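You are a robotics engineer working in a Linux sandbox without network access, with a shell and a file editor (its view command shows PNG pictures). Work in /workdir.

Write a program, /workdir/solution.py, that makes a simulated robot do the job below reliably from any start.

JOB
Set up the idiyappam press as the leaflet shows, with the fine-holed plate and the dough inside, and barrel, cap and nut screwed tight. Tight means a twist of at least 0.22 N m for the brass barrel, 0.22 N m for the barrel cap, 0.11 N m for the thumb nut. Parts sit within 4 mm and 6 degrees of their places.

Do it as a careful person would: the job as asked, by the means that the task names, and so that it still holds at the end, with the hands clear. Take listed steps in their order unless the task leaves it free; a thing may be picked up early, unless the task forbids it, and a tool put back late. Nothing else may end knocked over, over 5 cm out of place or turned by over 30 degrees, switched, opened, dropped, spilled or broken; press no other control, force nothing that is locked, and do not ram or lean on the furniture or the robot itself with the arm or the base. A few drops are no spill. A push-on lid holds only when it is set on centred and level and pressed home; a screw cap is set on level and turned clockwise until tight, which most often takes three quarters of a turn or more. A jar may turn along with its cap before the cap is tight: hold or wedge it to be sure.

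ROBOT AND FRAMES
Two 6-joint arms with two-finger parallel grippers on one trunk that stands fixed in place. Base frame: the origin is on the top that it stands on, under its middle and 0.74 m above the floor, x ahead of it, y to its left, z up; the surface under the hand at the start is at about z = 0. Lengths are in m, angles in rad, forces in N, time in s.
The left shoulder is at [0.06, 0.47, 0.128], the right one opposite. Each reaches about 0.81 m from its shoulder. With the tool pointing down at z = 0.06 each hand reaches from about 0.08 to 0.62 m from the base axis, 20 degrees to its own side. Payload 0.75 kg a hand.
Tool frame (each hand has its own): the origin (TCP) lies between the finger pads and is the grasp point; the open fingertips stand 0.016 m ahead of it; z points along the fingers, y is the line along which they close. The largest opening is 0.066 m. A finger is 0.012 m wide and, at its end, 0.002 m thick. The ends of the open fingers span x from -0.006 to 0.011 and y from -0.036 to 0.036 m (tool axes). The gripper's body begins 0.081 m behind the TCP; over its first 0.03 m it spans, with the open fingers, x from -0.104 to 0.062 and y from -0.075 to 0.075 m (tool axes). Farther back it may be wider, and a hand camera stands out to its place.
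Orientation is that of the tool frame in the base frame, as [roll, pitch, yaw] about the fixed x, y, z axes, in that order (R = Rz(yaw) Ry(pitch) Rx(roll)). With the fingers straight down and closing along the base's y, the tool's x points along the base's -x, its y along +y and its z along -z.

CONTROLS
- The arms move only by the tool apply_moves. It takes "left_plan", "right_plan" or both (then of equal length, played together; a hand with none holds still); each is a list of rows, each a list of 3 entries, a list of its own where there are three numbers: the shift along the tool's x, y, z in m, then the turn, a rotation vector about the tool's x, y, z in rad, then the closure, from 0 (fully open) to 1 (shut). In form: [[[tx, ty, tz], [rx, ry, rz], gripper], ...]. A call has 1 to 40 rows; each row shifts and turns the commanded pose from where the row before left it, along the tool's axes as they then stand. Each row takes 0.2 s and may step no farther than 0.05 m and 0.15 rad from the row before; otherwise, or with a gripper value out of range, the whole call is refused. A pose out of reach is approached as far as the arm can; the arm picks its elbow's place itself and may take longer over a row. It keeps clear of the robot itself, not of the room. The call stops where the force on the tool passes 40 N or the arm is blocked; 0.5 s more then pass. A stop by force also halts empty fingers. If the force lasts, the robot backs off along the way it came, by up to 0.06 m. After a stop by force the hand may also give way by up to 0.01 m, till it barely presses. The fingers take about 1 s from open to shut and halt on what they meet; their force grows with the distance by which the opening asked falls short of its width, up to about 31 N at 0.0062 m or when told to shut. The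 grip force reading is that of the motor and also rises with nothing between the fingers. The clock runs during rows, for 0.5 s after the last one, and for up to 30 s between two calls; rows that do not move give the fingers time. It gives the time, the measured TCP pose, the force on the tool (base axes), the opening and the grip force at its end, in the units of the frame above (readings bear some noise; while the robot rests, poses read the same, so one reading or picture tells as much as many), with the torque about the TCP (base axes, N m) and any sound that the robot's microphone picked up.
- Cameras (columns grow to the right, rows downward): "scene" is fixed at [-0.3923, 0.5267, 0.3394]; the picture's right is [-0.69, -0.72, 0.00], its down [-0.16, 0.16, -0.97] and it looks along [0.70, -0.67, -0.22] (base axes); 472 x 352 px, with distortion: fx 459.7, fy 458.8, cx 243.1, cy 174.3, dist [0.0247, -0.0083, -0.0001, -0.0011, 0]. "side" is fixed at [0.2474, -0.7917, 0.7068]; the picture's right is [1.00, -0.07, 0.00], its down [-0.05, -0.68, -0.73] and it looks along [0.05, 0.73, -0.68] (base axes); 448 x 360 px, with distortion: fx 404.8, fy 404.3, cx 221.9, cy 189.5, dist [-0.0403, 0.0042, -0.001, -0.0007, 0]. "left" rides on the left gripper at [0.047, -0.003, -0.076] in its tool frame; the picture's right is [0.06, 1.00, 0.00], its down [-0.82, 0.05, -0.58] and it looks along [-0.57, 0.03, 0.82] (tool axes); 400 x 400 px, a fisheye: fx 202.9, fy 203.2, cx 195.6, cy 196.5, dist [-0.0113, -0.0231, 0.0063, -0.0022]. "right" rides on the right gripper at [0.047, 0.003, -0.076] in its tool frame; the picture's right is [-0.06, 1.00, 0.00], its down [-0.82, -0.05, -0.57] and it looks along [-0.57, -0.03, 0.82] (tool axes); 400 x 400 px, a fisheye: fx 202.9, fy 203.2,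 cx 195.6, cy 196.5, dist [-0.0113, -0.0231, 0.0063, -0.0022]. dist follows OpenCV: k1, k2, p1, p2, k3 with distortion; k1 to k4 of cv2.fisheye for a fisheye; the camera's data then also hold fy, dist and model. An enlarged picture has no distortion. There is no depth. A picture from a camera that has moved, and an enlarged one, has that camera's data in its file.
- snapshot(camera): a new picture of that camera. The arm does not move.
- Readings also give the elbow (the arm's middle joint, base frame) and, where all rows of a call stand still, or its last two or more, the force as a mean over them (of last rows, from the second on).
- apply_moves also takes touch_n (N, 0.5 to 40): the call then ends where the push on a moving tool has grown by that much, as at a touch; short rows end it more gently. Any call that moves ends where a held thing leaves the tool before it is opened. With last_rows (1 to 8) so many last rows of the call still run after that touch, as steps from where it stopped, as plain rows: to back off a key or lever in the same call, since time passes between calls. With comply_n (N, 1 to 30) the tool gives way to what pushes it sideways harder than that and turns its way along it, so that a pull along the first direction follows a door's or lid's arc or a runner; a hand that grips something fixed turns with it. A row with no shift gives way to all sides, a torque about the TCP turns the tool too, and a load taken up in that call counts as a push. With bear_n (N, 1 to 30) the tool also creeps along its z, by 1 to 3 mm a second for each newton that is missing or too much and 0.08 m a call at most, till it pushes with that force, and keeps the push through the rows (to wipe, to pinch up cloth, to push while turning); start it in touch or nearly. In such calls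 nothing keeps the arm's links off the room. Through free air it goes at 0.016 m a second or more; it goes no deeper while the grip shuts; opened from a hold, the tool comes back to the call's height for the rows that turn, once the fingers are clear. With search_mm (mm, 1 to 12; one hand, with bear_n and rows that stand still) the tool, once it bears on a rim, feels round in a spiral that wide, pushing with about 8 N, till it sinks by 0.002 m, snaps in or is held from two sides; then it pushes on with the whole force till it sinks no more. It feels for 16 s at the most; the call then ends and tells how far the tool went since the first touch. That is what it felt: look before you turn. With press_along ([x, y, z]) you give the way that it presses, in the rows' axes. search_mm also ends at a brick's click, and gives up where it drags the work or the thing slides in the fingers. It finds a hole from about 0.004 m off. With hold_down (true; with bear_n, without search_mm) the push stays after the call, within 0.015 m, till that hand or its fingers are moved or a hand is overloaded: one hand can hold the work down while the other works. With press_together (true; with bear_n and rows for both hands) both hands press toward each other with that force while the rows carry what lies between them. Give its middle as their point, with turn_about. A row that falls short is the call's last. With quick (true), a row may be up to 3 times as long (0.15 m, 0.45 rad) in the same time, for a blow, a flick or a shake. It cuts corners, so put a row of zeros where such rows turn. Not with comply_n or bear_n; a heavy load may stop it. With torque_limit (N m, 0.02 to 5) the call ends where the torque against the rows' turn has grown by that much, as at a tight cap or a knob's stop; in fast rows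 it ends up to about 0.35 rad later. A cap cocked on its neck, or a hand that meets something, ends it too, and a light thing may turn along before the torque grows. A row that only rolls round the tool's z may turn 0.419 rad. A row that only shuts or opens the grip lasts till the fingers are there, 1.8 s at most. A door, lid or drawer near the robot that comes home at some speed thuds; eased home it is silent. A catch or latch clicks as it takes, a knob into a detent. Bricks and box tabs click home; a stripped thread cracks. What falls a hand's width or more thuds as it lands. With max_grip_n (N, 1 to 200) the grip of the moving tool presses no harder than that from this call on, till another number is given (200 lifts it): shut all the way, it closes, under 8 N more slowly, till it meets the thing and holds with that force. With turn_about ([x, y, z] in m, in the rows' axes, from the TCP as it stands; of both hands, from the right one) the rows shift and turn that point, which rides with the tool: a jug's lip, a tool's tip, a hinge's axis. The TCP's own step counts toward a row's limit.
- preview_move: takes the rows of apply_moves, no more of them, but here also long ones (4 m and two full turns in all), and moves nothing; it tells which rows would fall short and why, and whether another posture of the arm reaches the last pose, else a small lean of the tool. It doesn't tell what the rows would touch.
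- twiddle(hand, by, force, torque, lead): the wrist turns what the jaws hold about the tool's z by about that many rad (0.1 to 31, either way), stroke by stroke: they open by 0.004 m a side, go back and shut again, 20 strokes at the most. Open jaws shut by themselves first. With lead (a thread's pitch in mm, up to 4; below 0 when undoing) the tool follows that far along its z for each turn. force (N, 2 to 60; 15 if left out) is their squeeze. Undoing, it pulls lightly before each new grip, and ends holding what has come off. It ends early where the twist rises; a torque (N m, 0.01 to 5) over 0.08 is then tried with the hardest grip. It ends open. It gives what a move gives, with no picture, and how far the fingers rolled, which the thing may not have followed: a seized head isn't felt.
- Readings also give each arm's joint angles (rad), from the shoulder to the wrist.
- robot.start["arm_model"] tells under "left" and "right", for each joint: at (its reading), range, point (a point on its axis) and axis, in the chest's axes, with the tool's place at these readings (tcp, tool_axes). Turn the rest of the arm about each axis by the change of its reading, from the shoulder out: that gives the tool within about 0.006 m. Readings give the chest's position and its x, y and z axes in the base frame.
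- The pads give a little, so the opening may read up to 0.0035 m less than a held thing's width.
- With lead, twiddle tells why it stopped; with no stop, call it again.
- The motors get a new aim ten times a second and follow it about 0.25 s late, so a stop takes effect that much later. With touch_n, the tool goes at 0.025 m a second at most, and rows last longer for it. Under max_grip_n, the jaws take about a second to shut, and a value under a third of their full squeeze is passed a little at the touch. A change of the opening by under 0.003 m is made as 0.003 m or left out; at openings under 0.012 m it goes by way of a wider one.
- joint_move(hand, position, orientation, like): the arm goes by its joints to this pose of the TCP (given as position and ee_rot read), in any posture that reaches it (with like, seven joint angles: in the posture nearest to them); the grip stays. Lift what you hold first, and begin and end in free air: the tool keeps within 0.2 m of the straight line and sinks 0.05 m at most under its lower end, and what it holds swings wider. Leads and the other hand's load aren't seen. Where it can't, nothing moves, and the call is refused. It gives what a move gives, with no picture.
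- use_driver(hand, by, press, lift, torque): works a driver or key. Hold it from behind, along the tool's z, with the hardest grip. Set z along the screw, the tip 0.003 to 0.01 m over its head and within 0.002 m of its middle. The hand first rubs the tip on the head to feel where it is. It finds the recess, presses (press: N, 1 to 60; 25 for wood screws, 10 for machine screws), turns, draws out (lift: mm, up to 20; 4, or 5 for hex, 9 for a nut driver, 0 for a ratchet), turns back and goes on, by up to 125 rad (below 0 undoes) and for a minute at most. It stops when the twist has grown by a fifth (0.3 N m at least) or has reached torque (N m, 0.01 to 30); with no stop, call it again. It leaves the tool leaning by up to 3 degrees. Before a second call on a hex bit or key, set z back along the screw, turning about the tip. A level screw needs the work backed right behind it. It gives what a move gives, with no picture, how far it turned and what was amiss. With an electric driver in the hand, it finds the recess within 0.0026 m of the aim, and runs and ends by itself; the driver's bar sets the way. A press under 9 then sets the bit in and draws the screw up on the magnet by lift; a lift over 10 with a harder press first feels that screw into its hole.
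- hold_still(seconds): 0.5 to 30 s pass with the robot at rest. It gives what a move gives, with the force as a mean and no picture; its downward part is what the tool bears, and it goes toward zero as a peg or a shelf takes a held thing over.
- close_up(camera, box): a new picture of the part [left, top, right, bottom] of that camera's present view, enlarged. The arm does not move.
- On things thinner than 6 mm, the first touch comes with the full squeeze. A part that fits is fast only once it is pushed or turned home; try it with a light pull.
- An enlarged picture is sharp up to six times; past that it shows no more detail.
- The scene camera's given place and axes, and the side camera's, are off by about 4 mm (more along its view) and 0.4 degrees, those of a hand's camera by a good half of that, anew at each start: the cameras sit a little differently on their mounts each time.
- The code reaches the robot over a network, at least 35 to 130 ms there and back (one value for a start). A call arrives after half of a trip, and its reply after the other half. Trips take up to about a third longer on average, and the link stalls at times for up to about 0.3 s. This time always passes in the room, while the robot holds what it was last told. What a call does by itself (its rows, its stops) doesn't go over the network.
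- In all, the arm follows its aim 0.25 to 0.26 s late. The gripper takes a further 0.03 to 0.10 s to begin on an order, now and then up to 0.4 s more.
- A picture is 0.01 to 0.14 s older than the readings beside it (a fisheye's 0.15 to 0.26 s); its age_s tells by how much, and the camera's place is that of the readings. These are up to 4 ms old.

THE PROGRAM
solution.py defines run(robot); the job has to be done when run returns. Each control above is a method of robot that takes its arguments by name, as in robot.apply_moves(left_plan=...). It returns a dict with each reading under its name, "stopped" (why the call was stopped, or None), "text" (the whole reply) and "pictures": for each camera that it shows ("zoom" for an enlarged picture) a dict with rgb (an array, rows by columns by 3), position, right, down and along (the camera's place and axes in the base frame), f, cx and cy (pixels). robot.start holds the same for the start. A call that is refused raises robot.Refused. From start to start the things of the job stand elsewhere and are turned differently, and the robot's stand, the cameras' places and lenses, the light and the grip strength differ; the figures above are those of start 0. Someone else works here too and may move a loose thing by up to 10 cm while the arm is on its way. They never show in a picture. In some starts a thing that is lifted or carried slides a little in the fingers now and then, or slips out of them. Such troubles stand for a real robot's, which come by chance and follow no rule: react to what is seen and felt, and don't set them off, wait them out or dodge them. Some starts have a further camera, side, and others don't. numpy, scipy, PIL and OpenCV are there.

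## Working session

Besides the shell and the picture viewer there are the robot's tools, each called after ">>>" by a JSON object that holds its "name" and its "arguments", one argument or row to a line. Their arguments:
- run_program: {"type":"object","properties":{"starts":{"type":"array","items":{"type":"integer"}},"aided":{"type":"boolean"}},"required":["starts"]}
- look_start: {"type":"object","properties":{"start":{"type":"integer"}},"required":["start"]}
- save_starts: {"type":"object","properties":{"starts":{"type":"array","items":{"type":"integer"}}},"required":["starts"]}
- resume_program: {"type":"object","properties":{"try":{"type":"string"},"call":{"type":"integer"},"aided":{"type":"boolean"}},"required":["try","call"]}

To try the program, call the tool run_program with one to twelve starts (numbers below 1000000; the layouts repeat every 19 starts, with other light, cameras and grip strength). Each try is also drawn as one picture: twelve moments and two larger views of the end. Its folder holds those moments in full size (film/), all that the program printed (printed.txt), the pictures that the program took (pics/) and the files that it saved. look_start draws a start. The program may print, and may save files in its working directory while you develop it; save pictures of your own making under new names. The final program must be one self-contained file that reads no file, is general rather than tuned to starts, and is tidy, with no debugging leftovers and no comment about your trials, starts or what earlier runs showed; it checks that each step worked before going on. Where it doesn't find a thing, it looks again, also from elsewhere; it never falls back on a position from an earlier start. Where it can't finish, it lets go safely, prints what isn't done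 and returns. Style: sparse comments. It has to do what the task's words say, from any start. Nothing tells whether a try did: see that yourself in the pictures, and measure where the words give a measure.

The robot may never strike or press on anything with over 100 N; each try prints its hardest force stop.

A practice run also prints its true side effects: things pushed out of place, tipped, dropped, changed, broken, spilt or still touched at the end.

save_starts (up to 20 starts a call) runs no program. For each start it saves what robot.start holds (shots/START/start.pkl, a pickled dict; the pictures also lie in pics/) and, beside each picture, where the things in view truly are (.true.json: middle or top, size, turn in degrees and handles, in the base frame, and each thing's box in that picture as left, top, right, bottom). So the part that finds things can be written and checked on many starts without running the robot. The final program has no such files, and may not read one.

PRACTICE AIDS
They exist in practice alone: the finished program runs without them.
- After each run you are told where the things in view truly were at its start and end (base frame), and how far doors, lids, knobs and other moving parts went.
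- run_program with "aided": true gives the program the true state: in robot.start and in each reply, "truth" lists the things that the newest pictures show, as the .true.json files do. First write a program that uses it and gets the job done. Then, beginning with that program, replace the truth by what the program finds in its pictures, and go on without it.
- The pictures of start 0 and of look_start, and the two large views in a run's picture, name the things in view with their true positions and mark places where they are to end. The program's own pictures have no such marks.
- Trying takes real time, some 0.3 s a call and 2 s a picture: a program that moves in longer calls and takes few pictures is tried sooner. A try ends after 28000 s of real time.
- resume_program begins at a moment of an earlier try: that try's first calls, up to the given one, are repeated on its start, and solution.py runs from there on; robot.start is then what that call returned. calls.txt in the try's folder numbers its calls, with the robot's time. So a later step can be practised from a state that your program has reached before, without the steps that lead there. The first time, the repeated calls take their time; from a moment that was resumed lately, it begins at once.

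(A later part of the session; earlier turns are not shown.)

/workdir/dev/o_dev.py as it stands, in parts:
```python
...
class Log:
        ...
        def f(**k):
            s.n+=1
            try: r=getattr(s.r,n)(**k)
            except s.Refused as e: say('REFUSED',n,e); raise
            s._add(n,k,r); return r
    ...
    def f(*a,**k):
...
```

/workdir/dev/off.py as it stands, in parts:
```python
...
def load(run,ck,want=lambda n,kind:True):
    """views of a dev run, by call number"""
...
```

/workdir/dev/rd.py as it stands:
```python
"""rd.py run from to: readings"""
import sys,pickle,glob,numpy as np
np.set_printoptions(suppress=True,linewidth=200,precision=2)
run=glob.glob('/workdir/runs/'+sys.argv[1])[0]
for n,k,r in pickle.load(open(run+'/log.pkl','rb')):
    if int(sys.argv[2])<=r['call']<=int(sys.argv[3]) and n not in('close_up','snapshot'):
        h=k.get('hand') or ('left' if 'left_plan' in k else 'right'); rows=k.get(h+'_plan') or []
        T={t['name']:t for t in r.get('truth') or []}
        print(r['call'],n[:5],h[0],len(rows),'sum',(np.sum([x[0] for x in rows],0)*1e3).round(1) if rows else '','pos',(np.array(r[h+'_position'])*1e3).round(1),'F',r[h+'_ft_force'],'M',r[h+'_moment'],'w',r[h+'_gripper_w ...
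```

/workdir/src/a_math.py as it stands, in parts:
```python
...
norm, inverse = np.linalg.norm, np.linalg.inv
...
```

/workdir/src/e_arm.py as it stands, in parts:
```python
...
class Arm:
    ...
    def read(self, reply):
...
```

>>> {"name": "run_program", "arguments": {
  "starts": [38,40,42,44,45,47,49,50,51,52,54,55],
  "aided": true
}}

```text
start 38: the program ran to its end; ended at 1103 s after 679 calls; force stops 0; side effects: none; picture: runs/048_start38/film.png
truly, at the start (base frame, m): press stand middle [0.288, -0.08, 0.036], turned -119.0 degrees; fine-holed plate middle [0.416, 0.177, 0.026], turned -92.0 degrees; dough roll middle [0.211, 0.283, 0.027], turned -58.0 degrees; brass plunger middle [0.253, -0.29, 0.053], turned 158.0 degrees; cross handle middle [0.437, -0.178, 0.008], turned -89.0 degrees; brass barrel middle [0.24, 0.124, 0.029], turned 37.0 degrees; barrel cap middle [0.287, -0.397, 0.012], turned 59.0 degrees; thumb nut middle [0.536, -0.312, 0.01], turned -102.0 degrees; slotted plate middle [0.413, 0.097, 0.026], turned -62.0 degrees; plate rest middle [0.416, 0.177, 0.011], turned -92.0 degrees; star plate middle [0.418, 0.257, 0.026], turned -92.0 degrees; steel saucer middle [0.211, 0.283, 0.006], turned -58.0 degrees; leaflet middle [0.645, -0.022, 0.133], turned -84.0 degrees
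truly, at the end (base frame, m): press stand middle [0.287, -0.08, 0.036], turned -119.0 degrees; fine-holed plate middle [0.288, -0.08, 0.072], turned -105.0 degrees; dough roll middle [0.286, -0.08, 0.098], turned -3.0 degrees; brass plunger middle [0.288, -0.081, 0.173], turned 152.0 degrees; cross handle middle [0.287, -0.081, 0.206], turned 62.0 degrees; brass barrel middle [0.287, -0.08, 0.1], turned -105.0 degrees; barrel cap middle [0.287, -0.08, 0.14], turned -16.0 degrees; thumb nut middle [0.288, -0.081, 0.224], turned -25.0 degrees; steel saucer middle [0.211, 0.283, 0.006], turned -58.0 degrees; star plate middle [0.418, 0.257, 0.026], turned -92.0 degrees; plate rest middle [0.416, 0.177, 0.011], turned -92.0 degrees; steel canister middle [0.69, 0.52, 0.068], turned -76.0 degrees
Trouble: the handle does not sit at its place.
left to do: [] calls 679 t 1103 cpu 105

start 40: the program ran to its end; ended at 984 s after 636 calls; force stops 0; side effects: none; picture: runs/048_start40/film.png
truly, at the start (base frame, m): press stand middle [0.267, -0.09, 0.036], turned -107.0 degrees; fine-holed plate middle [0.407, 0.162, 0.026], turned -88.0 degrees; dough roll middle [0.197, 0.242, 0.027], turned -80.0 degrees; brass plunger middle [0.287, -0.439, 0.053], turned -50.0 degrees; cross handle middle [0.397, -0.256, 0.008], turned 31.0 degrees; brass barrel middle [0.212, 0.076, 0.029], turned -26.0 degrees; barrel cap middle [0.275, -0.251, 0.012], turned 115.0 degrees; thumb nut middle [0.464, -0.418, 0.01], turned 174.0 degrees; slotted plate middle [0.41, 0.082, 0.026], turned -58.0 degrees; plate rest middle [0.407, 0.162, 0.011], turned -88.0 degrees; star plate middle [0.405, 0.242, 0.026], turned -88.0 degrees; steel saucer middle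 [0.197, 0.242, 0.006], turned -80.0 degrees; leaflet middle [0.607, -0.139, 0.133], turned -91.0 degrees
truly, at the end (base frame, m): press stand middle [0.267, -0.091, 0.036], turned -107.0 degrees; fine-holed plate middle [0.267, -0.09, 0.072], turned -106.0 degrees; dough roll middle [0.269, -0.091, 0.098], turned 36.0 degrees; brass plunger middle [0.268, -0.09, 0.172], turned 163.0 degrees; cross handle middle [0.267, -0.091, 0.206], turned -108.0 degrees; brass barrel middle [0.267, -0.091, 0.1], turned 120.0 degrees; barrel cap middle [0.267, -0.091, 0.14], turned -131.0 degrees; thumb nut middle [0.268, -0.09, 0.223], turned 53.0 degrees; star plate middle [0.405, 0.242, 0.026], turned -88.0 degrees; steel saucer middle [0.197, 0.242, 0.006], turned -80.0 degrees; steel canister middle [0.64, 0.47, 0.068], turned -76.0 degrees; plate rest middle [0.407, 0.162, 0.011], turned -88.0 degrees
Trouble: the right arm was stopped on its way.
left to do: [] calls 636 t 984 cpu 76

start 42: the program ran to its end; ended at 1166 s after 734 calls; force stops 0; side effects: none; picture: runs/048_start42/film.png
truly, at the start (base frame, m): press stand middle [0.234, 0.031, 0.036], turned 131.0 degrees; fine-holed plate middle [0.366, 0.3, 0.026], turned -93.0 degrees; dough roll middle [0.246, 0.365, 0.027], turned -91.0 degrees; brass plunger middle [0.121, -0.147, 0.053], turned 55.0 degrees; cross handle middle [0.186, -0.241, 0.008], turned -150.0 degrees; brass barrel middle [0.073, 0.209, 0.04], turned -71.0 degrees; barrel cap middle [0.366, -0.195, 0.012], turned 124.0 degrees; thumb nut middle [0.085, -0.069, 0.01], turned 110.0 degrees; slotted plate middle [0.361, 0.22, 0.026], turned -63.0 degrees; leaflet middle [0.546, -0.04, 0.133],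 turned -94.0 degrees; plate rest middle [0.366, 0.3, 0.011], turned -93.0 degrees; star plate middle [0.37, 0.38, 0.026], turned -93.0 degrees; steel saucer middle [0.246, 0.365, 0.006], turned -91.0 degrees
truly, at the end (base frame, m): press stand middle [0.234, 0.031, 0.036], turned 131.0 degrees; fine-holed plate middle [0.234, 0.031, 0.072], turned -30.0 degrees; dough roll middle [0.235, 0.031, 0.097], turned -48.0 degrees; brass plunger middle [0.235, 0.031, 0.171], turned -138.0 degrees; cross handle middle [0.234, 0.03, 0.205], turned 131.0 degrees; brass barrel middle [0.234, 0.031, 0.1], turned 149.0 degrees; barrel cap middle [0.234, 0.031, 0.14], turned -10.0 degrees; thumb nut middle [0.235, 0.031, 0.222], turned -100.0 degrees; star plate middle [0.37, 0.38, 0.026], turned -93.0 degrees; steel saucer middle [0.246, 0.365, 0.006], turned -91.0 degrees; plate rest middle [0.366, 0.3, 0.011], turned -93.0 degrees; steel canister middle [0.59, 0.62, 0.068], turned -76.0 degrees; slotted plate middle [0.361, 0.22, 0.026], turned -63.0 degrees
Trouble: the handle does not sit at its place.
left to do: [] calls 734 t 1166 cpu 90

start 44: the program ran to its end; ended at 824 s after 298 calls; force stops 0; side effects: none; picture: runs/048_start44/film.png
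truly, at the start (base frame, m): press stand middle [0.223, -0.086, 0.036], turned 87.0 degrees; fine-holed plate middle [0.299, 0.144, 0.026], turned -90.0 degrees; dough roll middle [0.075, 0.196, 0.027], turned -117.0 degrees; brass plunger middle [0.138, -0.225, 0.053], turned -68.0 degrees; cross handle middle [0.363, -0.087, 0.008], turned 94.0 degrees; brass barrel middle [0.149, 0.047, 0.029], turned -1.0 degrees; barrel cap middle [0.195, -0.331, 0.012], turned -96.0 degrees; thumb nut middle [0.384, -0.345, 0.01], turned -144.0 degrees; slotted plate middle [0.298, 0.064, 0.026], turned -60.0 degrees; plate rest middle [0.299, 0.144, 0.011], turned -90.0 degrees; star plate middle [0.299, 0.224, 0.026], turned -90.0 degrees; leaflet middle [0.541, -0.122, 0.133], turned -85.0 degrees; steel saucer middle [0.075, 0.196, 0.006], turned -117.0 degrees
truly, at the end (base frame, m): press stand middle [0.223, -0.086, 0.036], turned 87.0 degrees; fine-holed plate middle [0.255, 0.032, 0.015], turned -73.0 degrees; dough roll middle [0.075, 0.196, 0.027], turned -117.0 degrees; brass plunger middle [0.138, -0.225, 0.053], turned -68.0 degrees; cross handle middle [0.363, -0.087, 0.008], turned 94.0 degrees; brass barrel middle [0.149, 0.047, 0.029], turned -1.0 degrees; barrel cap middle [0.195, -0.331, 0.012], turned -96.0 degrees; thumb nut middle [0.384, -0.345, 0.01], turned -144.0 degrees; star plate middle [0.299, 0.225, 0.026], turned -90.0 degrees; plate rest middle [0.299, 0.145, 0.011], turned -90.0 degrees
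Trouble: the left arm was stopped on its way.
Trouble: the fine-holed plate is not where it was.
Trouble: the fine-holed plate is not where it was.
Trouble: the fine-holed plate is not where it was.
Trouble: the fine-holed plate is not where it was.
left to do: ['fine-holed plate', 'barrel', 'dough', 'plunger', 'cap', 'handle', 'nut'] calls 298 t 824 cpu 132

start 45: the program ran to its end; ended at 1227 s after 690 calls; force stops 0; side effects: none; picture: runs/048_start45/film.png
truly, at the start (base frame, m): press stand middle [0.159, -0.055, 0.036], turned -97.0 degrees; fine-holed plate middle [0.319, 0.229, 0.026], turned -90.0 degrees; dough roll middle [0.175, 0.282, 0.027], turned -60.0 degrees; brass plunger middle [0.226, -0.235, 0.053], turned -1.0 degrees; cross handle middle [0.315, -0.368, 0.008], turned -18.0 degrees; brass barrel middle [0.166, 0.106, 0.029], turned 108.0 degrees; barrel cap middle [0.12, -0.225, 0.012], turned -154.0 degrees; thumb nut middle [0.301, 0.024, 0.01], turned -8.0 degrees; steel canister middle [0.59, 0.52, 0.068], turned -76.0 degrees; star plate middle [0.32, 0.309, 0.026], turned -90.0 degrees; plate rest middle [0.319, 0.229, 0.011], turned -90.0 degrees; leaflet middle [0.53, -0.175, 0.133], turned -95.0 degrees; steel saucer middle [0.175, 0.282, 0.006], turned -60.0 degrees; slotted plate middle [0.319, 0.149, 0.026], turned -60.0 degrees
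truly, at the end (base frame, m): press stand middle [0.188, -0.063, 0.036], turned -96.0 degrees; fine-holed plate middle [0.188, -0.063, 0.072], turned 46.0 degrees; dough roll middle [0.188, -0.063, 0.098], turned 53.0 degrees; brass plunger middle [0.188, -0.063, 0.173], turned 51.0 degrees; cross handle middle [0.187, -0.063, 0.206], turned 141.0 degrees; brass barrel middle [0.188, -0.063, 0.1], turned -124.0 degrees; barrel cap middle [0.188, -0.063, 0.14], turned 25.0 degrees; thumb nut middle [0.178, 0.002, 0.025], turned -35.0 degrees; star plate middle [0.32, 0.309, 0.026], turned -90.0 degrees; steel canister middle [0.59, 0.52, 0.068], turned -76.0 degrees; steel saucer middle [0.175, 0.282, 0.006], turned -60.0 degrees; plate rest middle [0.319, 0.229, 0.011], turned -90.0 degrees; slotted plate middle [0.319, 0.149, 0.026], turned -60.0 degrees; leaflet middle [0.53, -0.175, 0.133], turned -95.0 degrees
Trouble: the nut does not sit at its place.
Trouble: the nut does not sit at its place.
Trouble: the nut is not to be seen.
Trouble: the nut is not to be seen.
Trouble: the nut is not to be seen.
left to do: ['nut'] calls 690 t 1226 cpu 98

start 47: the program ran to its end; ended at 1049 s after 650 calls; force stops 0; side effects: none; picture: runs/048_start47/film.png
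truly, at the start (base frame, m): press stand middle [0.162, 0.047, 0.036], turned -76.0 degrees; fine-holed plate middle [0.409, 0.255, 0.026], turned -84.0 degrees; dough roll middle [0.287, 0.21, 0.027], turned -91.0 degrees; brass plunger middle [0.459, -0.371, 0.053], turned -97.0 degrees; cross handle middle [0.295, -0.099, 0.008], turned 2.0 degrees; brass barrel middle [0.341, -0.018, 0.029], turned -50.0 degrees; barrel cap middle [0.203, -0.221, 0.012], turned 19.0 degrees; thumb nut middle [0.349, -0.409, 0.01], turned -14.0 degrees; slotted plate middle [0.418, 0.176, 0.026], turned -54.0 degrees; steel saucer middle [0.287, 0.21, 0.006], turned -91.0 degrees; plate rest middle [0.409, 0.255, 0.011], turned -84.0 degrees; star plate middle [0.4, 0.335, 0.026], turned -84.0 degrees; leaflet middle [0.596, -0.094, 0.133], turned -87.0 degrees
truly, at the end (base frame, m): press stand middle [0.187, 0.063, 0.036], turned -76.0 degrees; fine-holed plate middle [0.187, 0.063, 0.072], turned 0.0 degrees; dough roll middle [0.188, 0.063, 0.098], turned -16.0 degrees; brass plunger middle [0.186, 0.062, 0.172], turned -74.0 degrees; cross handle middle [0.187, 0.062, 0.205], turned -76.0 degrees; brass barrel middle [0.187, 0.063, 0.1], turned 136.0 degrees; barrel cap middle [0.187, 0.063, 0.14], turned -54.0 degrees; thumb nut middle [0.186, 0.063, 0.223], turned -120.0 degrees; star plate middle [0.4, 0.335, 0.026], turned -84.0 degrees; plate rest middle [0.409, 0.255, 0.011], turned -84.0 degrees; steel saucer middle [0.287, 0.21, 0.006], turned -91.0 degrees; steel canister middle [0.64, 0.57, 0.068], turned -76.0 degrees; slotted plate middle [0.418, 0.176, 0.026], turned -54.0 degrees
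Trouble: the handle is not where it was.
left to do: [] calls 650 t 1049 cpu 95

start 49: the program ran to its end; ended at 928 s after 536 calls; force stops 0; side effects: none; picture: runs/048_start49/film.png
truly, at the start (base frame, m): press stand middle [0.199, 0.04, 0.036], turned -77.0 degrees; fine-holed plate middle [0.354, 0.24, 0.026], turned -94.0 degrees; dough roll middle [0.159, 0.341, 0.027], turned -84.0 degrees; brass plunger middle [0.143, -0.321, 0.053], turned -7.0 degrees; cross handle middle [0.334, -0.183, 0.008], turned -3.0 degrees; brass barrel middle [0.229, 0.203, 0.029], turned 162.0 degrees; barrel cap middle [0.153, -0.124, 0.012], turned 37.0 degrees; thumb nut middle [0.23, -0.13, 0.01], turned -14.0 degrees; slotted plate middle [0.348, 0.161, 0.026], turned -64.0 degrees; plate rest middle [0.354, 0.24, 0.011], turned -94.0 degrees; star plate middle [0.359, 0.32, 0.026], turned -94.0 degrees; leaflet middle [0.524, 0.072, 0.133], turned -84.0 degrees; steel saucer middle [0.159, 0.341, 0.006], turned -84.0 degrees
truly, at the end (base frame, m): press stand middle [0.199, 0.041, 0.036], turned -77.0 degrees; fine-holed plate middle [0.2, 0.041, 0.072], turned -30.0 degrees; dough roll middle [0.2, 0.04, 0.099], turned -23.0 degrees; brass plunger middle [0.2, 0.041, 0.173], turned -140.0 degrees; cross handle middle [0.199, 0.041, 0.207], turned 40.0 degrees; brass barrel middle [0.199, 0.041, 0.1], turned -129.0 degrees; barrel cap middle [0.199, 0.041, 0.14], turned -114.0 degrees; thumb nut middle [0.254, -0.167, 0.01], turned 106.0 degrees; star plate middle [0.359, 0.32, 0.026], turned -94.0 degrees; steel saucer middle [0.159, 0.341, 0.006], turned -84.0 degrees; plate rest middle [0.354, 0.24, 0.011], turned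 -94.0 degrees; slotted plate middle [0.348, 0.161, 0.026], turned -64.0 degrees
Trouble: the right arm was stopped on its way.
Trouble: neither hand can take the nut.
Trouble: neither hand can take the nut.
Trouble: neither hand can take the nut.
Trouble: neither hand can take the nut.
left to do: ['nut'] calls 536 t 928 cpu 137

start 50: the program ran to its end; ended at 1266 s after 754 calls; force stops 0; side effects: none; picture: runs/048_start50/film.png
truly, at the start (base frame, m): press stand middle [0.258, -0.102, 0.036], turned 91.0 degrees; fine-holed plate middle [0.327, 0.137, 0.026], turned -86.0 degrees; dough roll middle [0.081, 0.272, 0.027], turned -108.0 degrees; brass plunger middle [0.191, -0.254, 0.053], turned -81.0 degrees; cross handle middle [0.331, -0.227, 0.008], turned 175.0 degrees; brass barrel middle [0.181, 0.082, 0.029], turned 9.0 degrees; barrel cap middle [0.36, -0.338, 0.012], turned 41.0 degrees; thumb nut middle [0.098, -0.281, 0.01], turned -91.0 degrees; slotted plate middle [0.333, 0.058, 0.026], turned -56.0 degrees; plate rest middle [0.327, 0.137, 0.011], turned -86.0 degrees; star plate middle [0.321, 0.217, 0.026], turned -86.0 degrees; leaflet middle [0.534, -0.151, 0.133], turned -87.0 degrees; steel saucer middle [0.081, 0.272, 0.006], turned -108.0 degrees
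truly, at the end (base frame, m): press stand middle [0.258, -0.102, 0.036], turned 91.0 degrees; fine-holed plate middle [0.258, -0.102, 0.072], turned 150.0 degrees; dough roll middle [0.258, -0.101, 0.098], turned -13.0 degrees; brass plunger middle [0.257, -0.102, 0.173], turned -90.0 degrees; cross handle middle [0.258, -0.102, 0.206], turned -89.0 degrees; brass barrel middle [0.258, -0.102, 0.1], turned 3.0 degrees; barrel cap middle [0.258, -0.102, 0.14], turned 145.0 degrees; thumb nut middle [0.257, -0.102, 0.224], turned 50.0 degrees; steel canister middle [0.59, 0.52, 0.068], turned -76.0 degrees; star plate middle [0.321, 0.217, 0.026], turned -86.0 degrees; steel saucer middle [0.081, 0.272, 0.006], turned -108.0 degrees; plate rest middle [0.327, 0.137, 0.011], turned -86.0 degrees; leaflet middle [0.534, -0.151, 0.133], turned -87.0 degrees
Trouble: the stand is not where it was.
Trouble: the stand is not where it was.
Trouble: the stand is not where it was.
Trouble: the left arm was stopped on its way.
left to do: [] calls 754 t 1266 cpu 117

start 51: the program ran to its end; ended at 910 s after 578 calls; force stops 0; side effects: none; picture: runs/048_start51/film.png
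truly, at the start (base frame, m): press stand middle [0.258, -0.046, 0.036], turned -74.0 degrees; fine-holed plate middle [0.429, 0.246, 0.026], turned -101.0 degrees; dough roll middle [0.242, 0.265, 0.027], turned -88.0 degrees; brass plunger middle [0.264, -0.483, 0.053], turned -143.0 degrees; cross handle middle [0.251, -0.258, 0.008], turned 27.0 degrees; brass barrel middle [0.317, 0.143, 0.029], turned 3.0 degrees; barrel cap middle [0.439, -0.116, 0.012], turned 104.0 degrees; thumb nut middle [0.321, -0.351, 0.01], turned 44.0 degrees; slotted plate middle [0.413, 0.167, 0.026], turned -71.0 degrees; plate rest middle [0.429, 0.246, 0.011], turned -101.0 degrees; steel saucer middle [0.242, 0.265, 0.006], turned -88.0 degrees; star plate middle [0.445, 0.324, 0.026], turned -101.0 degrees; leaflet middle [0.648, -0.165, 0.133], turned -91.0 degrees
truly, at the end (base frame, m): press stand middle [0.258, -0.046, 0.036], turned -74.0 degrees; fine-holed plate middle [0.258, -0.046, 0.072], turned 45.0 degrees; dough roll middle [0.259, -0.046, 0.098], turned 109.0 degrees; brass plunger middle [0.258, -0.045, 0.172], turned 136.0 degrees; cross handle middle [0.258, -0.046, 0.206], turned 46.0 degrees; brass barrel middle [0.258, -0.046, 0.1], turned -120.0 degrees; barrel cap middle [0.258, -0.046, 0.14], turned -119.0 degrees; thumb nut middle [0.258, -0.045, 0.223], turned 107.0 degrees; star plate middle [0.445, 0.324, 0.026], turned -101.0 degrees; steel saucer middle [0.242, 0.265, 0.006], turned -88.0 degrees; plate rest middle [0.429, 0.246, 0.011], turned -101.0 degrees; slotted plate middle [0.413, 0.167, 0.026], turned -71.0 degrees; steel canister middle [0.69, 0.52, 0.068], turned -76.0 degrees
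left to do: [] calls 578 t 910 cpu 72

start 52: the program ran to its end; ended at 1145 s after 702 calls; force stops 0; side effects: none; picture: runs/048_start52/film.png
truly, at the start (base frame, m): press stand middle [0.287, 0.013, 0.036], turned 94.0 degrees; fine-holed plate middle [0.464, 0.237, 0.026], turned -83.0 degrees; dough roll middle [0.272, 0.248, 0.027], turned -72.0 degrees; brass plunger middle [0.439, -0.252, 0.053], turned 102.0 degrees; cross handle middle [0.435, -0.354, 0.008], turned -155.0 degrees; brass barrel middle [0.405, 0.472, 0.029], turned 75.0 degrees; barrel cap middle [0.279, -0.21, 0.012], turned -177.0 degrees; thumb nut middle [0.252, -0.389, 0.01], turned -164.0 degrees; slotted plate middle [0.473, 0.157, 0.026], turned -53.0 degrees; steel saucer middle [0.272, 0.248, 0.006], turned -72.0 degrees; plate rest middle [0.464, 0.237, 0.011], turned -83.0 degrees; star plate middle [0.454, 0.316, 0.026], turned -83.0 degrees; leaflet middle [0.657, -0.039, 0.133], turned -91.0 degrees
truly, at the end (base frame, m): press stand middle [0.227, 0.066, 0.036], turned 95.0 degrees; fine-holed plate middle [0.227, 0.066, 0.072], turned -60.0 degrees; dough roll middle [0.228, 0.065, 0.098], turned -33.0 degrees; brass plunger middle [0.227, 0.067, 0.173], turned 95.0 degrees; cross handle middle [0.228, 0.067, 0.207], turned 95.0 degrees; brass barrel middle [0.227, 0.066, 0.1], turned -133.0 degrees; barrel cap middle [0.227, 0.066, 0.14], turned -48.0 degrees; thumb nut middle [0.227, 0.067, 0.224], turned -103.0 degrees; star plate middle [0.454, 0.316, 0.026], turned -83.0 degrees; steel saucer middle [0.272, 0.249, 0.006], turned -72.0 degrees; plate rest middle [0.464, 0.237, 0.011], turned -83.0 degrees; steel canister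 middle [0.69, 0.62, 0.068], turned -76.0 degrees; slotted plate middle [0.473, 0.157, 0.026], turned -53.0 degrees
Trouble: the stand is not where it was.
left to do: [] calls 702 t 1145 cpu 129

start 54: the program ran to its end; ended at 1419 s after 794 calls; force stops 0; side effects: none; picture: runs/048_start54/film.png
truly, at the start (base frame, m): press stand middle [0.326, -0.054, 0.036], turned 3.0 degrees; fine-holed plate middle [0.446, 0.208, 0.026], turned -81.0 degrees; dough roll middle [0.246, 0.287, 0.027], turned -100.0 degrees; brass plunger middle [0.393, -0.31, 0.053], turned 36.0 degrees; cross handle middle [0.118, -0.108, 0.008], turned -78.0 degrees; brass barrel middle [0.25, 0.134, 0.029], turned 35.0 degrees; barrel cap middle [0.253, -0.395, 0.012], turned 25.0 degrees; thumb nut middle [0.403, -0.181, 0.01], turned -147.0 degrees; slotted plate middle [0.459, 0.129, 0.026], turned -51.0 degrees; plate rest middle [0.446, 0.208, 0.011], turned -81.0 degrees; star plate middle [0.433, 0.287, 0.026], turned -81.0 degrees; leaflet middle [0.612, -0.13, 0.133], turned -90.0 degrees; steel saucer middle [0.246, 0.287, 0.006], turned -100.0 degrees
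truly, at the end (base frame, m): press stand middle [0.299, -0.124, 0.036], turned 11.0 degrees; fine-holed plate middle [0.299, -0.124, 0.072], turned 111.0 degrees; dough roll middle [0.299, -0.124, 0.098], turned -31.0 degrees; brass plunger middle [0.299, -0.125, 0.172], turned -108.0 degrees; cross handle middle [0.299, -0.124, 0.206], turned -109.0 degrees; brass barrel middle [0.299, -0.124, 0.1], turned -98.0 degrees; barrel cap middle [0.299, -0.124, 0.14], turned 134.0 degrees; thumb nut middle [0.299, -0.125, 0.223], turned 24.0 degrees; steel saucer middle [0.246, 0.287, 0.006], turned -100.0 degrees; star plate middle [0.433, 0.286, 0.026], turned -81.0 degrees; plate rest middle [0.446, 0.208, 0.011], turned -81.0 degrees; steel canister middle [0.69, 0.52, 0.068], turned -76.0 degrees
Trouble: the stand is not where it was.
Trouble: the barrel is not seen on the press.
Trouble: there is no clear way for the right arm.
left to do: [] calls 794 t 1419 cpu 148

start 55: the program ran to its end; ended at 1354 s after 811 calls; force stops 1, the hardest at 40 N; side effects: none; picture: runs/048_start55/film.png
truly, at the start (base frame, m): press stand middle [0.332, 0.069, 0.036], turned -104.0 degrees; fine-holed plate middle [0.428, 0.301, 0.026], turned -103.0 degrees; dough roll middle [0.215, 0.354, 0.027], turned -69.0 degrees; brass plunger middle [0.371, -0.292, 0.053], turned 175.0 degrees; cross handle middle [0.411, -0.172, 0.008], turned 51.0 degrees; brass barrel middle [0.166, 0.192, 0.029], turned -47.0 degrees; barrel cap middle [0.362, -0.386, 0.012], turned -137.0 degrees; thumb nut middle [0.184, -0.182, 0.01], turned 48.0 degrees; slotted plate middle [0.41, 0.223, 0.026], turned -73.0 degrees; plate rest middle [0.428,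 0.301, 0.011], turned -103.0 degrees; steel saucer middle [0.215, 0.354, 0.006], turned -69.0 degrees; star plate middle [0.446, 0.379, 0.026], turned -103.0 degrees; leaflet middle [0.647, -0.049, 0.133], turned -88.0 degrees
truly, at the end (base frame, m): press stand middle [0.332, 0.069, 0.036], turned -104.0 degrees; fine-holed plate middle [0.332, 0.068, 0.072], turned -24.0 degrees; dough roll middle [0.333, 0.068, 0.098], turned 15.0 degrees; brass plunger middle [0.332, 0.068, 0.173], turned 52.0 degrees; cross handle middle [0.332, 0.068, 0.207], turned 136.0 degrees; brass barrel middle [0.332, 0.069, 0.1], turned -123.0 degrees; barrel cap middle [0.332, 0.069, 0.14], turned -39.0 degrees; thumb nut middle [0.332, 0.068, 0.224], turned 168.0 degrees; star plate middle [0.446, 0.379, 0.026], turned -103.0 degrees; steel saucer middle [0.215, 0.354, 0.006], turned -69.0 degrees; plate rest middle [0.428, 0.301, 0.011], turned -103.0 degrees; slotted plate middle [0.41, 0.223, 0.026], turned -73.0 degrees; steel canister middle [0.69, 0.62, 0.068], turned -76.0 degrees
Trouble: the left arm was stopped on its way.
Trouble: the right arm was stopped on its way.
Trouble: the right arm was stopped on its way.
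Trouble: the handle is not where it was.
left to do: [] calls 811 t 1354 cpu 132
```

```bash
cd /workdir && cat > dev/end.py <<'E'
"""end.py run: checks the end state from the logged truth"""
import pickle,sys,glob,numpy as np
Z={'fine-holed plate':72,'brass barrel':100,'dough roll':98.5,'brass plunger':173.5,'barrel cap':140,'cross handle':207,'thumb nut':224.5}
w=lambda a,p:(a+p/2)%p-p/2
for run in sorted(glob.glob('/workdir/runs/'+sys.argv[1]+'*')):
    T={}; seq=[]
    for n,k,r in pickle.load(open(run+'/log.pkl','rb')):
        T.update({t['name']:t for t in r.get('truth') or []})
        if 0<k.get('torque_limit',1)<0.2 and r['stopped']: seq.append((k['torque_limit'],T['thumb nut']['yaw']-T['brass plunger']['yaw']))
    S=np.array(T['press stand']['centre'])*1e3; d={n:np.linalg.norm(np.array(T[n]['centre'])*1e3-[S[0],S[1],z]) for n,z in Z.items()}
    h,p,s,nut=(T[n]['yaw'] for n in('cross handle','brass plunger','press stand','thumb nut'))
    first=[a for l,a in seq if l<0.1]; n=max(d,key=d.get)
    print(run[-7:],f"worst {n[-5:]} {d[n]:.1f} h-p {w(h-p,90):.0f} h-s {w(h-s,60):.0f}",f"nut past snug {(first[-1]-(nut-p)+20)%360-20:.0f}" if first else '')
E
python3 dev/end.py 048; python3 dev/lg.py 048 | sed -E 's/(5\.2 )+/5.2.. /g'
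```

```text
start38 worst unger 1.5 h-p 0 h-s 1 nut past snug 71
start40 worst  roll 2.1 h-p -1 h-s -1 nut past snug 76
start42 worst unger 2.7 h-p -1 h-s 0 nut past snug 80
start44 worst b nut 372.8 h-p -18 h-s 7 
start45 worst b nut 210.1 h-p 0 h-s -3 
start47 worst andle 2.2 h-p -2 h-s 0 nut past snug 74
start49 worst b nut 303.8 h-p 0 h-s -3 
start50 worst  roll 1.1 h-p 1 h-s 0 nut past snug 82
start51 worst unger 1.8 h-p 0 h-s 0 nut past snug 85
start52 worst  roll 1.5 h-p 0 h-s 0 nut past snug 71
start54 worst unger 1.8 h-p -1 h-s 0 nut past snug 70
start55 worst  roll 1.5 h-p -6 h-s 0 nut past snug 73
# 048_start38
h61 
 59 fine: l15 
 84 barr: l60 5.2.. 0.1T 0.2T 
 183 doug: l30 
 219 plun: r0 
 253 cap:: r0 5.2.. 0.2T 0.2T 
 355 hand: r0 lowq@389(plun 0.49) lowq@391(hand 0.37) UNSEATED@391 X@391<the handle does not sit at its place> RECOVER@391 missing:1] lowq@442(hand 0.47) UNSEATED@442 
 442 hand: r0 
 475 nut:: r0 W@495(3.2>1.1 at 234) 5.2.. 1.6T 0.5T 1.2T 0.2T lowq@675(stan 0.59) | end  676 1094 
# 048_start40
h61 
 59 fine: l15 
 86 barr: r60 5.2.. 0.1T 0.2T 
 182 doug: l30 
 220 plun: r0 
 251 cap:: r0 5.2.. 0.3T 0.1T 
 356 hand: r0 lowq@392(plun 0.59) 
 393 nut:: r0 !@404<heard: thud | stopped in row 17 (right hand): the held thing left the tool; the commanded pose is now the meas> X@404<the right arm was stopped on its way> RECOVER@404 
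 432 nut:: r0 5.2.. 2.0T 0.0T 1.2T 0.3T | end  633  976 
# 048_start42
h61 
 59 fine: l0 
 84 barr: l30 W@107(2.7>0.7 at 71) 5.2.. 5.2T 0.1T 
 167 doug: l0 
 200 plun: r15 W@230(2.5>-0.4 at 123) 
 236 cap:: r15 [380 50 0]L0 l0 5.2.. 0.1T 0.2T 
 367 hand: r0 [360 -10 0]L0 l0 W@411(2.9>-0.3 at 217) W@416(2.8>1.6 at 207) W@418(2.8>3.1 at 205) W@420(5.5>5.1 at 203) lowq@424(plun 0.53) lowq@426(hand 0.39) UNSEATED@426 X@426<the handle does not sit at its place> RECOVER@426 missing:0] lowq@476(hand 0.51) UNSEATED@476 
 476 hand: l0 
 512 nut:: r30 5.2.. 1.5T 0.1T 1.4T 0.3T | end  731 1158 
# 048_start44
h61 
 59 fine: l15 !@70<stopped in row 9 (left hand): the held thing left the tool; the commanded pose is now the measured one> X@70<the left arm was stopped on its way> RECOVER@70 h0 h0 lowq@126(spar 0.27) h65 missing:spare 
 126 fine: r0 lowq@130(fine 0.48) X@130<the fine-holed plate is not where it was> RECOVER@130 h0 h0 lowq@181(spar 0.28) h64 missing:spare 
 181 fine: r0 lowq@185(fine 0.51) X@185<the fine-holed plate is not where it was> RECOVER@185 h0 h1 lowq@236(spar 0.27) h63 missing:spare 
 236 fine: r0 lowq@240(fine 0.53) X@240<the fine-holed plate is not where it was> RECOVER@240 h0 h0 lowq@291(spar 0.28) h63 missing:spare 
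 291 fine: r0 lowq@295(fine 0.50) X@295<the fine-holed plate is not where it was> | end  295  816 
# 048_start45
h61 
 59 fine: l15 
 107 barr: l90 [200 66 34]L97 l60 W@142(2.9>-4.0 at 77) 5.2.. 0.3T 0.1T 
 213 doug: l15 W@243(4.1>-1.9 at 119) 
 250 plun: r0 
 284 cap:: r15 [290 -180 0]L0 r0 5.2.. 0.3T 0.1T 
 417 hand: r0 
 452 nut:: r15 !@481<heard: thud> lowq@485(nut  0.39) lowq@486(nut  0.24) UNSEATED@486 X@486<the nut does not sit at its place> RECOVER@486 
 511 nut:: l15 W@536(2.6>2.4 at 227) !@539<heard: thud> lowq@543(nut  0.23) lowq@544(nut  0.24) UNSEATED@544 X@544<the nut does not sit at its place> RECOVER@544 missing:0] 
 591 nut:: X@591<the nut is not to be seen> RECOVER@591 missing:1] 
 639 nut:: X@639<the nut is not to be seen> RECOVER@639 missing:1] 
 687 nut:: X@687<the nut is not to be seen> | end  687 1220 
# 048_start47
h61 
 59 fine: l0 
 102 barr: r45 5.2.. 0.2T 0.3T 
 197 doug: l0 
 231 plun: r15 
 264 cap:: r0 [290 -30 0]L0 l0 5.2.. 0.4T 0.1T 
 389 hand: r0 [290 -30 0]L0 lowq@394(hand 0.08) X@394<the handle is not where it was> RECOVER@394 
 414 hand: l0 
 449 nut:: r30 5.2.. 1.5T 0.1T 1.1T 0.1T | end  647 1039 
# 048_start49
h61 
 59 fine: l0 
 84 barr: l105 [220 176 34]L97 l60 5.2.. 0.1T 0.2T 
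 185 doug: l0 
 219 plun: r15 
 252 cap:: r15 [350 0 0]L0 l0 W@306(2.7>-1.0 at 177) 5.2.. 0.2T 0.1T 
 373 hand: r0 [340 0 0]L0 l0 
 428 nut:: r15 !@438<stopped in row 5 (right hand): the held thing left the tool; the commanded pose is now the measured one> X@438<the right arm was stopped on its way> RECOVER@438 
 467 nut:: X@467<neither hand can take the nut> RECOVER@467 
 489 nut:: X@489<neither hand can take the nut> RECOVER@489 
 511 nut:: X@511<neither hand can take the nut> RECOVER@511 
 533 nut:: X@533<neither hand can take the nut> | end  533  904 
# 048_start50
h61 
 59 fine: l15 
 84 barr: l60 lowq@98(stan 0.54) X@98<the stand is not where it was> RECOVER@98 
 125 barr: l60 lowq@140(stan 0.53) X@140<the stand is not where it was> RECOVER@140 
 167 barr: l60 lowq@183(stan 0.55) X@183<the stand is not where it was> RECOVER@183 
 210 barr: l60 !@222<stopped in row 4 (left hand): the held thing left the tool; the commanded pose is now the measured one> X@222<the left arm was stopped on its way> RECOVER@222 
 247 barr: l60 5.2.. 0.3T 0.1T 
 342 doug: l30 
 378 plun: r0 
 410 cap:: r0 5.2.. 0.2T 0.2T 
 512 hand: r0 
 548 nut:: r15 5.2.. 1.7T 0.1T 1.4T 0.1T | end  751 1257 
# 048_start51
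h61 
 59 fine: l0 
 86 barr: l60 5.2.. 5.2T 0.1T 
 172 doug: l15 
 209 plun: r0 
 243 cap:: r0 5.2.. 5.2T 0.1T 
 338 hand: r0 lowq@375(plun 0.56) 
 376 nut:: r0 5.2.. 1.7T 0.1T 1.2T 0.2T | end  575  900 
# 048_start52
h61 h61 
 85 fine: lowq@90(stan 0.10) X@90<the stand is not where it was> RECOVER@90 h61 
 112 fine: l0 
 138 barr: l60 5.2.. 0.4T 0.1T 
 231 doug: l0 
 266 plun: r15 
 300 cap:: r15 [370 40 0]L0 l0 5.2.. 0.2T 0.1T 
 425 hand: r0 [360 0 0]L0 l0 
 483 nut:: r30 5.2.. 1.5T 0.1T 1.4T 0.3T | end  699 1136 
# 048_start54
h61 
 59 fine: lowq@63(stan 0.07) X@63<the stand is not where it was> RECOVER@63 h61 h61 
 112 fine: l0 [260 10 0]L0 lowq@129(fine 0.57) r0 
 156 barr: l60 5.2.. 0.3T !@238<stopped in row 11 (right hand): the held thing left the tool; the commanded pose is now the measured one> 1.3 lowq@243(barr 0.16) X@243<the barrel is not seen on the press> RECOVER@243 
 292 barr: 0.1T 0.3T 
 326 doug: l30 W@354(2.9>0.5 at 127) 
 362 plun: r0 
 396 cap:: r0 5.2.. 5.2T 0.1T 
 491 hand: r30 [340 -260 0]L0 r0 W@527(3.5>-0.2 at 232) 
 543 nut:: r15 X@553<there is no clear way for the right arm> RECOVER@553 
 582 nut:: r15 5.2.. 1.6T 0.2T 1.1T 0.4T | end  791 1412 
# 048_start55
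h61 
 59 fine: l0 !@70<stopped in row 4 (left hand): the held thing left the tool; the commanded pose is now the measured one> X@70<the left arm was stopped on its way> RECOVER@70 h61 
 98 fine: l0 
 123 barr: r45 !@137<stops so far: 1, the hardest at 40 N | stopped in row 3 (right hand): the force on the tool passed its limit a> X@137<the right arm was stopped on its way> RECOVER@137 
 169 barr: l90 [230 186 34]L97 l60 5.2.. 0.4T 0.1T 
 273 doug: l0 
 308 plun: r30 
 343 cap:: r0 [240 -60 0]L0 !@354<stops so far: 1, the hardest at 40 N | stopped in row 5 (right hand): the held thing left the tool; the comman> X@354<the right arm was stopped on its way> RECOVER@354 
 380 cap:: r0 [240 -60 0]L0 l0 5.2.. 5.2T 0.1T 
 502 hand: r0 [230 -30 0]L0 lowq@507(hand 0.48) X@507<the handle is not where it was> RECOVER@507 
 527 hand: r0 [260 -50 0]L0 l0 W@574(2.9>0.8 at 208) W@576(3.5>2.3 at 206) W@578(3.9>0.0 at 200) 
 584 nut:: r30 5.2.. 1.7T 0.1T 1.2T 0.1T | end  808 1346 
```

```bash
cd /workdir && python3 dev/lg.py 048_start45 452 486 | cut -c1-170; python3 dev/rd.py 048_start45 470 483 'thumb nut' | cut -c1-230; python3 dev/lg.py 048_start45 511 544 | cut -c1-170
```

```text
# 048_start45
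452 684 fit handle q0.81 d [-0.6 0. 0.1 -0.5 0.4 -0. ] at [190.4 -64.3 199.5] L0.6 err [3.4 -2.2 0.5]
452 684 -> is_seated True
452 684 -> mount true [0.187, -0.062, 0.207] yaw 140.0 tilt 0
452 684 == mount nut: ck_452
452 684 mount nut
452 684 place_stand
452 684 hop nut right tilt 15 None
452 684 pick right nut [4 -4 19]L165
455 695 fit nut q0.74 d [-0.1 -0.6 0.8 -0. -0.1 0. ] at [304.7 21.2 0.8] L0.1 err [4.1 -2.8 -0. ]
457 697 fit nut q0.76 d [0.1 -0.4 -0.1 -0.3 -0.2 -0.2] at [304.8 20.8 0.7] L0.5 err [4.2 -3.1 -0.1]
459 698 fit nut q0.70 d [0.1 0.1 -0. 0. -0.1 0.2] at [305. 21. 0.6] L0.5 err [4.4 -3. -0.2]
462 702 close_on right nut
463 703 -> close_on w26.4
465 705 fit nut q0.73 d [0.7 -0.5 -0.3 -2.6 -2.6 -0. ] at [304.6 19. 38.4] L4.1 err [4.6 -2.5 -0.4]
465 705 put_on right nut
467 709 fit nut q0.72 d [0. -0. 0.1 -0.1 -0.1 0.1] at [185.1 -114.4 241.3] L0.3 err [4.5 -2.6 0.5]
468 709 fit stand q0.72 d [0.8 0.3 0.2 0. 0.1 -0.2] at [191.2 -64.4 0.2] L0.1 err [3.3 -1.4 0.7]
469 709 fit handle q0.82 d [-1.4 1. -0.7 -0.1 -0.1 0.1] at [190.2 -63.5 198.5] L0.0 err [3.2 -1.5 -0.5]
471 712 fit nut q0.73 d [0. 0. 0. 0. 0. -0.] at [189.8 -63.5 238.6] L0.4 err [5.2 -1.6 -0.2]
471 712 lower right [190 -63 230]L0
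474 716 -> lower True left [1.6 -0. 1.2 0.3 -0.2 -0.1]
477 718 entry [-1.4 -1.6 12.6 -0.5 0.3 0.2]
477 718 insert right nut [190 -63 215]L0
477 718 lower right [190 -63 220]L0 0.002
480 722 -> lower True left [0.6 0.8 1.1 0.5 -0.1 0.1]
480 722 -> insert True
481 724 !! heard: thud
482 726 is_seated right nut 0.005
483 726 fit stand q0.75 d [0.2 0. 0.3 0.1 0.1 0.2] at [191.3 -64.4 0.3] L0.1 err [3.4 -1.4 0.8]
484 726 fit handle q0.81 d [-0.4 0.1 0.1 0. 0.1 0.9] at [191.2 -64.4 199.4] L0.2 err [4.2 -1.5 0.4]
485 726 fit nut q0.39 d [-0.6 3.3 10. -0.6 -0.3 0. ] at [190.6 -61.2 231. ] L0.7 err [-77.1 -350.2 230.2]
486 726 fit nut q0.24 d [-1.5 -2.4 -0. 0. -0. -0. ] at [189.7 -66.9 220.9] L0.0 err [-77.9 -356. 220.1]
486 726 -> is_seated False
486 726 x the nut does not sit at its place
486 726 x the nut does not sit at its place
486 726 == recover: ck_486
486 726 recover nut
486 726 free_hands
470 apply r 6 sum [38.6 32.7 20. ] pos [188.9 -68.  259.4] F [-1.8, -5.4, -4.8] M [0.15, 0.01, -0.03] w 0.0264 g 32.8 None ([0.185, -0.062, 0.247], -23.0, 4)
472 apply r 3 sum [-2.1 -1.1 -0.9] pos [189.9 -67.2 256.9] F [1.8, 5.1, 2.2] M [-0.13, 0.05, 0.01] w 0.0264 g 32.8 None ([0.186, -0.061, 0.245], -23.0, 4)
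473 apply r 3 sum [-0.7 -1.4 -0.5] pos [190.7 -68.  254.2] F [3.3, 6.5, 1.2] M [-0.13, 0.02, 0.03] w 0.0264 g 32.9 None ([0.187, -0.061, 0.243], -23.0, 4)
474 apply r 4 sum [ 0.4 -1.7  3.6] pos [190.9 -68.1 251.4] F [4.0, 6.3, 1.9] M [-0.13, -0.03, 0.03] w 0.0264 g 32.9 None ([0.187, -0.061, 0.24], -23.0, 4)
475 apply r 1 sum [-0.2 -0.4  4.9] pos [189.2 -68.  250.6] F [2.2, 4.7, 2.5] M [0.02, -0.03, 0.0] w 0.0264 g 32.6 None ([0.185, -0.062, 0.239], -23.0, 5)
476 apply r 1 sum [-2.1  1.9  6.1] pos [188.6 -68.9 248.1] F [0.6, -0.4, 0.9] M [0.0, 0.03, 0.0] w 0.0264 g 33.3 None ([0.185, -0.062, 0.237], -23.0, 4)
477 apply r 1 sum [ 1.4  1.2 -3. ] pos [188.1 -69.4 247.9] F [-3.0, -4.8, -4.2] M [0.16, -0.03, 0.0] w 0.0264 g 33.2 None ([0.184, -0.063, 0.236], -23.0, 4)
478 apply r 3 sum [-2.2 -0.6  2.8] pos [188.7 -68.1 244.9] F [2.6, 3.9, 1.9] M [-0.08, 0.1, 0.0] w 0.0264 g 33.0 None ([0.185, -0.062, 0.233], -23.0, 4)
479 apply r 3 sum [-0.8 -0.  -1.4] pos [189.4 -68.  244.1] F [2.4, 5.1, 3.9] M [-0.12, 0.01, 0.04] w 0.0264 g 32.5 None ([0.186, -0.061, 0.233], -23.0, 5)
480 apply r 4 sum [-1.6  0.4  6.7] pos [190.  -67.4 241.8] F [2.1, 3.7, 5.3] M [-0.15, 0.01, 0.04] w 0.0264 g 32.9 None ([0.186, -0.061, 0.23], -23.0, 5)
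481 apply r 2 sum [0. 0. 0.] pos [190.  -67.4 241.7] F [1.5, 1.4, 1.1] M [-0.06, 0.04, 0.01] w 0.0505 g 0.1 None ([0.276, 0.2, 0.02], 83.0, 160)
482 apply r 4 sum [  2.4   0.4 -32.2] pos [193.5 -75.7 261.5] F [0.2, 0.4, -3.2] M [0.15, 0.0, -0.02] w 0.0505 g 0.0 None ([0.268, 0.289, 0.01], -155.0, 180)
# 048_start45
511 777 -> look_round False
511 777 == mount nut: ck_511
511 777 mount nut
511 777 place_stand
511 777 hop nut left tilt 15 None
511 777 pick left nut [-6 -2 19]L165
515 793 fit nut q0.71 d [-0.7 -1.1 5.3 0. 0. 0. ] at [271.7 287.8 5.3] L0.0 err [4.2 -1.2 4.5]
517 795 fit nut q0.73 d [-0.1 -0.1 0.4 -0.1 0.1 0. ] at [271.6 287.7 5.6] L0.2 err [4.1 -1.3 4.8]
519 796 fit nut q0.66 d [0. 0.1 0.2 0. 0.1 -0.1] at [271.6 287.7 5.8] L0.3 err [4.1 -1.3 5. ]
519 796 close_on left nut
520 798 -> close_on w26.7
522 800 fit nut q0.70 d [-0.9 -0.6 -1. -1. 4.4 -0.3] at [270.3 289.7 43.3] L5.0 err [3.6 -1.2 4.4]
522 800 put_on left nut
525 810 fit nut q0.71 d [0. 0. -0. 0. -0.1 -0.1] at [186. -12.2 235.8] L0.6 err [3.7 -0.5 5. ]
526 810 fit stand q0.70 d [0.8 -0.1 0.1 -0.1 0.1 0.1] at [190.8 -64.2 0.1] L0.1 err [3. -1.1 0.6]
527 810 fit handle q0.71 d [-0.5 0.4 0.1 -0.1 0.2 -0.2] at [190.7 -63.6 199.2] L0.3 err [3.7 -0.5 0.2]
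529 812 fit nut q0.72 d [0. 0. -0. 0. -0.1 -0. ] at [190.3 -63.2 235.7] L0.5 err [4. -0.6 4.9]
529 812 lower left [191 -64 229]L0
531 815 -> lower True left [-1.3 -0.4 1.3 0.1 -0.1 -0.1]
534 818 entry [-0.3 0.1 12.6 -0.1 0.2 -0.2]
534 818 insert left nut [191 -64 215]L0
534 818 lower left [191 -64 221]L0 0.002
536 824 wiggle 2.6>2.4 at 227
538 827 -> lower True left [0.6 0.4 1.6 -0.4 0.1 -0. ]
538 827 -> insert True
539 829 !! heard: thud
540 830 is_seated left nut 0.005
541 830 fit stand q0.71 d [0.2 0.3 0.2 -0. 0.1 -0.1] at [191. -63.9 0.2] L0.1 err [3.1 -0.9 0.7]
542 830 fit handle q0.81 d [-0.2 -0. -0.7 0. 0.1 -0.2] at [191. -63.9 198.5] L0.1 err [4. -0.9 0.5]
543 830 fit nut q0.23 d [2.6 1.4 -1.8 -0.5 0.3 0. ] at [193.6 -62.4 218.1] L0.5 err [15.4 -64.7 202.3]
544 830 fit nut q0.24 d [3.2 1. -0. -0. 0. 0. ] at [194.2 -62.9 220. ] L0.0 err [15.9 -65.2 204.2]
544 830 -> is_seated False
544 830 x the nut does not sit at its place
544 830 x the nut does not sit at its place
544 830 == recover: ck_544
544 830 recover nut
544 830 free_hands
```

```bash
cd /workdir && cat > dev/non.py <<'E'
"""the nut at its release over the stem"""
import pickle,sys,glob,numpy as np
np.set_printoptions(suppress=True,precision=1)
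for run in sorted(sum((glob.glob('/workdir/runs/'+a+'*') for a in sys.argv[1:]),[])):
    L=pickle.load(open(run+'/log.pkl','rb')); T={}; H=[]
    for n,k,r in L: T={**T,**{t['name']:t for t in r.get('truth') or []}}; H.append(T)
    lines=open(run+'/log.txt').read().split('\n')
    for i,l in enumerate(lines):
        if 'insert' in l and ' nut ' in l and '->' not in l:
            c=next(int(m[:4]) for m in lines[i:] if '-> insert' in m); j=next(j for j,x in enumerate(L) if x[2]['call']==c)
            h='left' if 'left_plan' in L[j][1] else 'right'; a,b=H[j],H[j+1]; f=lambda t:f"{np.array(t['thumb nut']['centre'])*1e3-[*np.array(t['press stand']['centre'][:2])*1e3,0]} t{t['thumb nut']['tilt']}"
            print(run[-11:],c,f(a),'plu',(np.array(a['brass plunger']['centre'])-a['press stand']['centre'])[:2]*1e3,a['brass plunger']['tilt'],'han',(np.array(a['cross handle']['centre'])-a['press stand']['centre'])[:2]*1e3,'F',L[j][2][h+'_ft_force'],'=>',f(b))
E
python3 dev/non.py 044 048
```

```text
/044_start1 448 [  0.   0. 230.] t0 plu [0. 0.] 0 han [0. 0.] F [4.5, 11.0, 4.2] => [ -1.   0. 230.] t0
044_start10 473 [  0.  -1. 229.] t0 plu [ 0. -1.] 0 han [ 0. -1.] F [3.0, 5.5, 1.5] => [  0.  -1. 230.] t0
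044_start18 491 [  0.   1. 229.] t0 plu [0. 0.] 0 han [0. 1.] F [5.9, 5.7, 4.9] => [  0.   0. 230.] t0
/044_start3 508 [  0.   1. 230.] t6 plu [0. 1.] 0 han [0. 1.] F [0.3, 3.0, 1.5] => [  0.   1. 228.] t0
/044_start5 495 [ -1.   1. 228.] t0 plu [-1.  1.] 0 han [-1.  1.] F [1.1, 3.0, -0.6] => [  0.   0. 230.] t0
/044_start8 476 [ -1.   1. 231.] t4 plu [0. 1.] 1 han [-1.  1.] F [4.9, 10.2, 4.6] => [  0.   0. 230.] t0
048_start38 502 [ -1.   0. 227.] t0 plu [0. 0.] 0 han [-1. -1.] F [4.3, 7.1, 1.9] => [  0.   0. 229.] t0
048_start40 454 [  0.   0. 229.] t0 plu [0. 0.] 0 han [0. 0.] F [4.5, 7.5, 2.1] => [  0.   0. 230.] t0
048_start42 539 [  0.   1. 227.] t0 plu [0. 1.] 0 han [0. 1.] F [-2.3, -3.5, 1.3] => [  1.   0. 230.] t0
048_start45 480 [ -2.   2. 230.] t5 plu [0. 1.] 1 han [0. 1.] F [2.1, 3.7, 5.3] => [ 88. 263.  20.] t160
048_start45 538 [  0.   0. 227.] t175 plu [ 0. -1.] 1 han [ 0. -2.] F [0.5, -0.4, 7.5] => [-10.  65.  25.] t90
048_start47 474 [ -1.   0. 229.] t1 plu [-1.  0.] 1 han [0. 0.] F [-0.5, -0.5, 0.2] => [  0.   1. 228.] t0
048_start50 570 [  0.   0. 230.] t0 plu [0. 0.] 0 han [0. 1.] F [3.9, 5.4, 1.7] => [  0.   0. 230.] t0
048_start51 401 [  0.   0. 228.] t0 plu [ 0. -1.] 0 han [0. 0.] F [4.0, 8.4, 3.1] => [  0.  -1. 230.] t0
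048_start52 510 [  0.   1. 228.] t5 plu [0. 1.] 0 han [0. 2.] F [-0.7, -2.7, 0.6] => [  0.   1. 227.] t0
048_start54 605 [  1.   1. 230.] t5 plu [0. 1.] 1 han [0. 1.] F [2.0, 1.1, 1.4] => [  0.   0. 228.] t0
048_start55 611 [  0.   0. 227.] t0 plu [0. 0.] 0 han [-1.  0.] F [2.3, 4.3, 6.1] => [  0.  -1. 228.] t0
```

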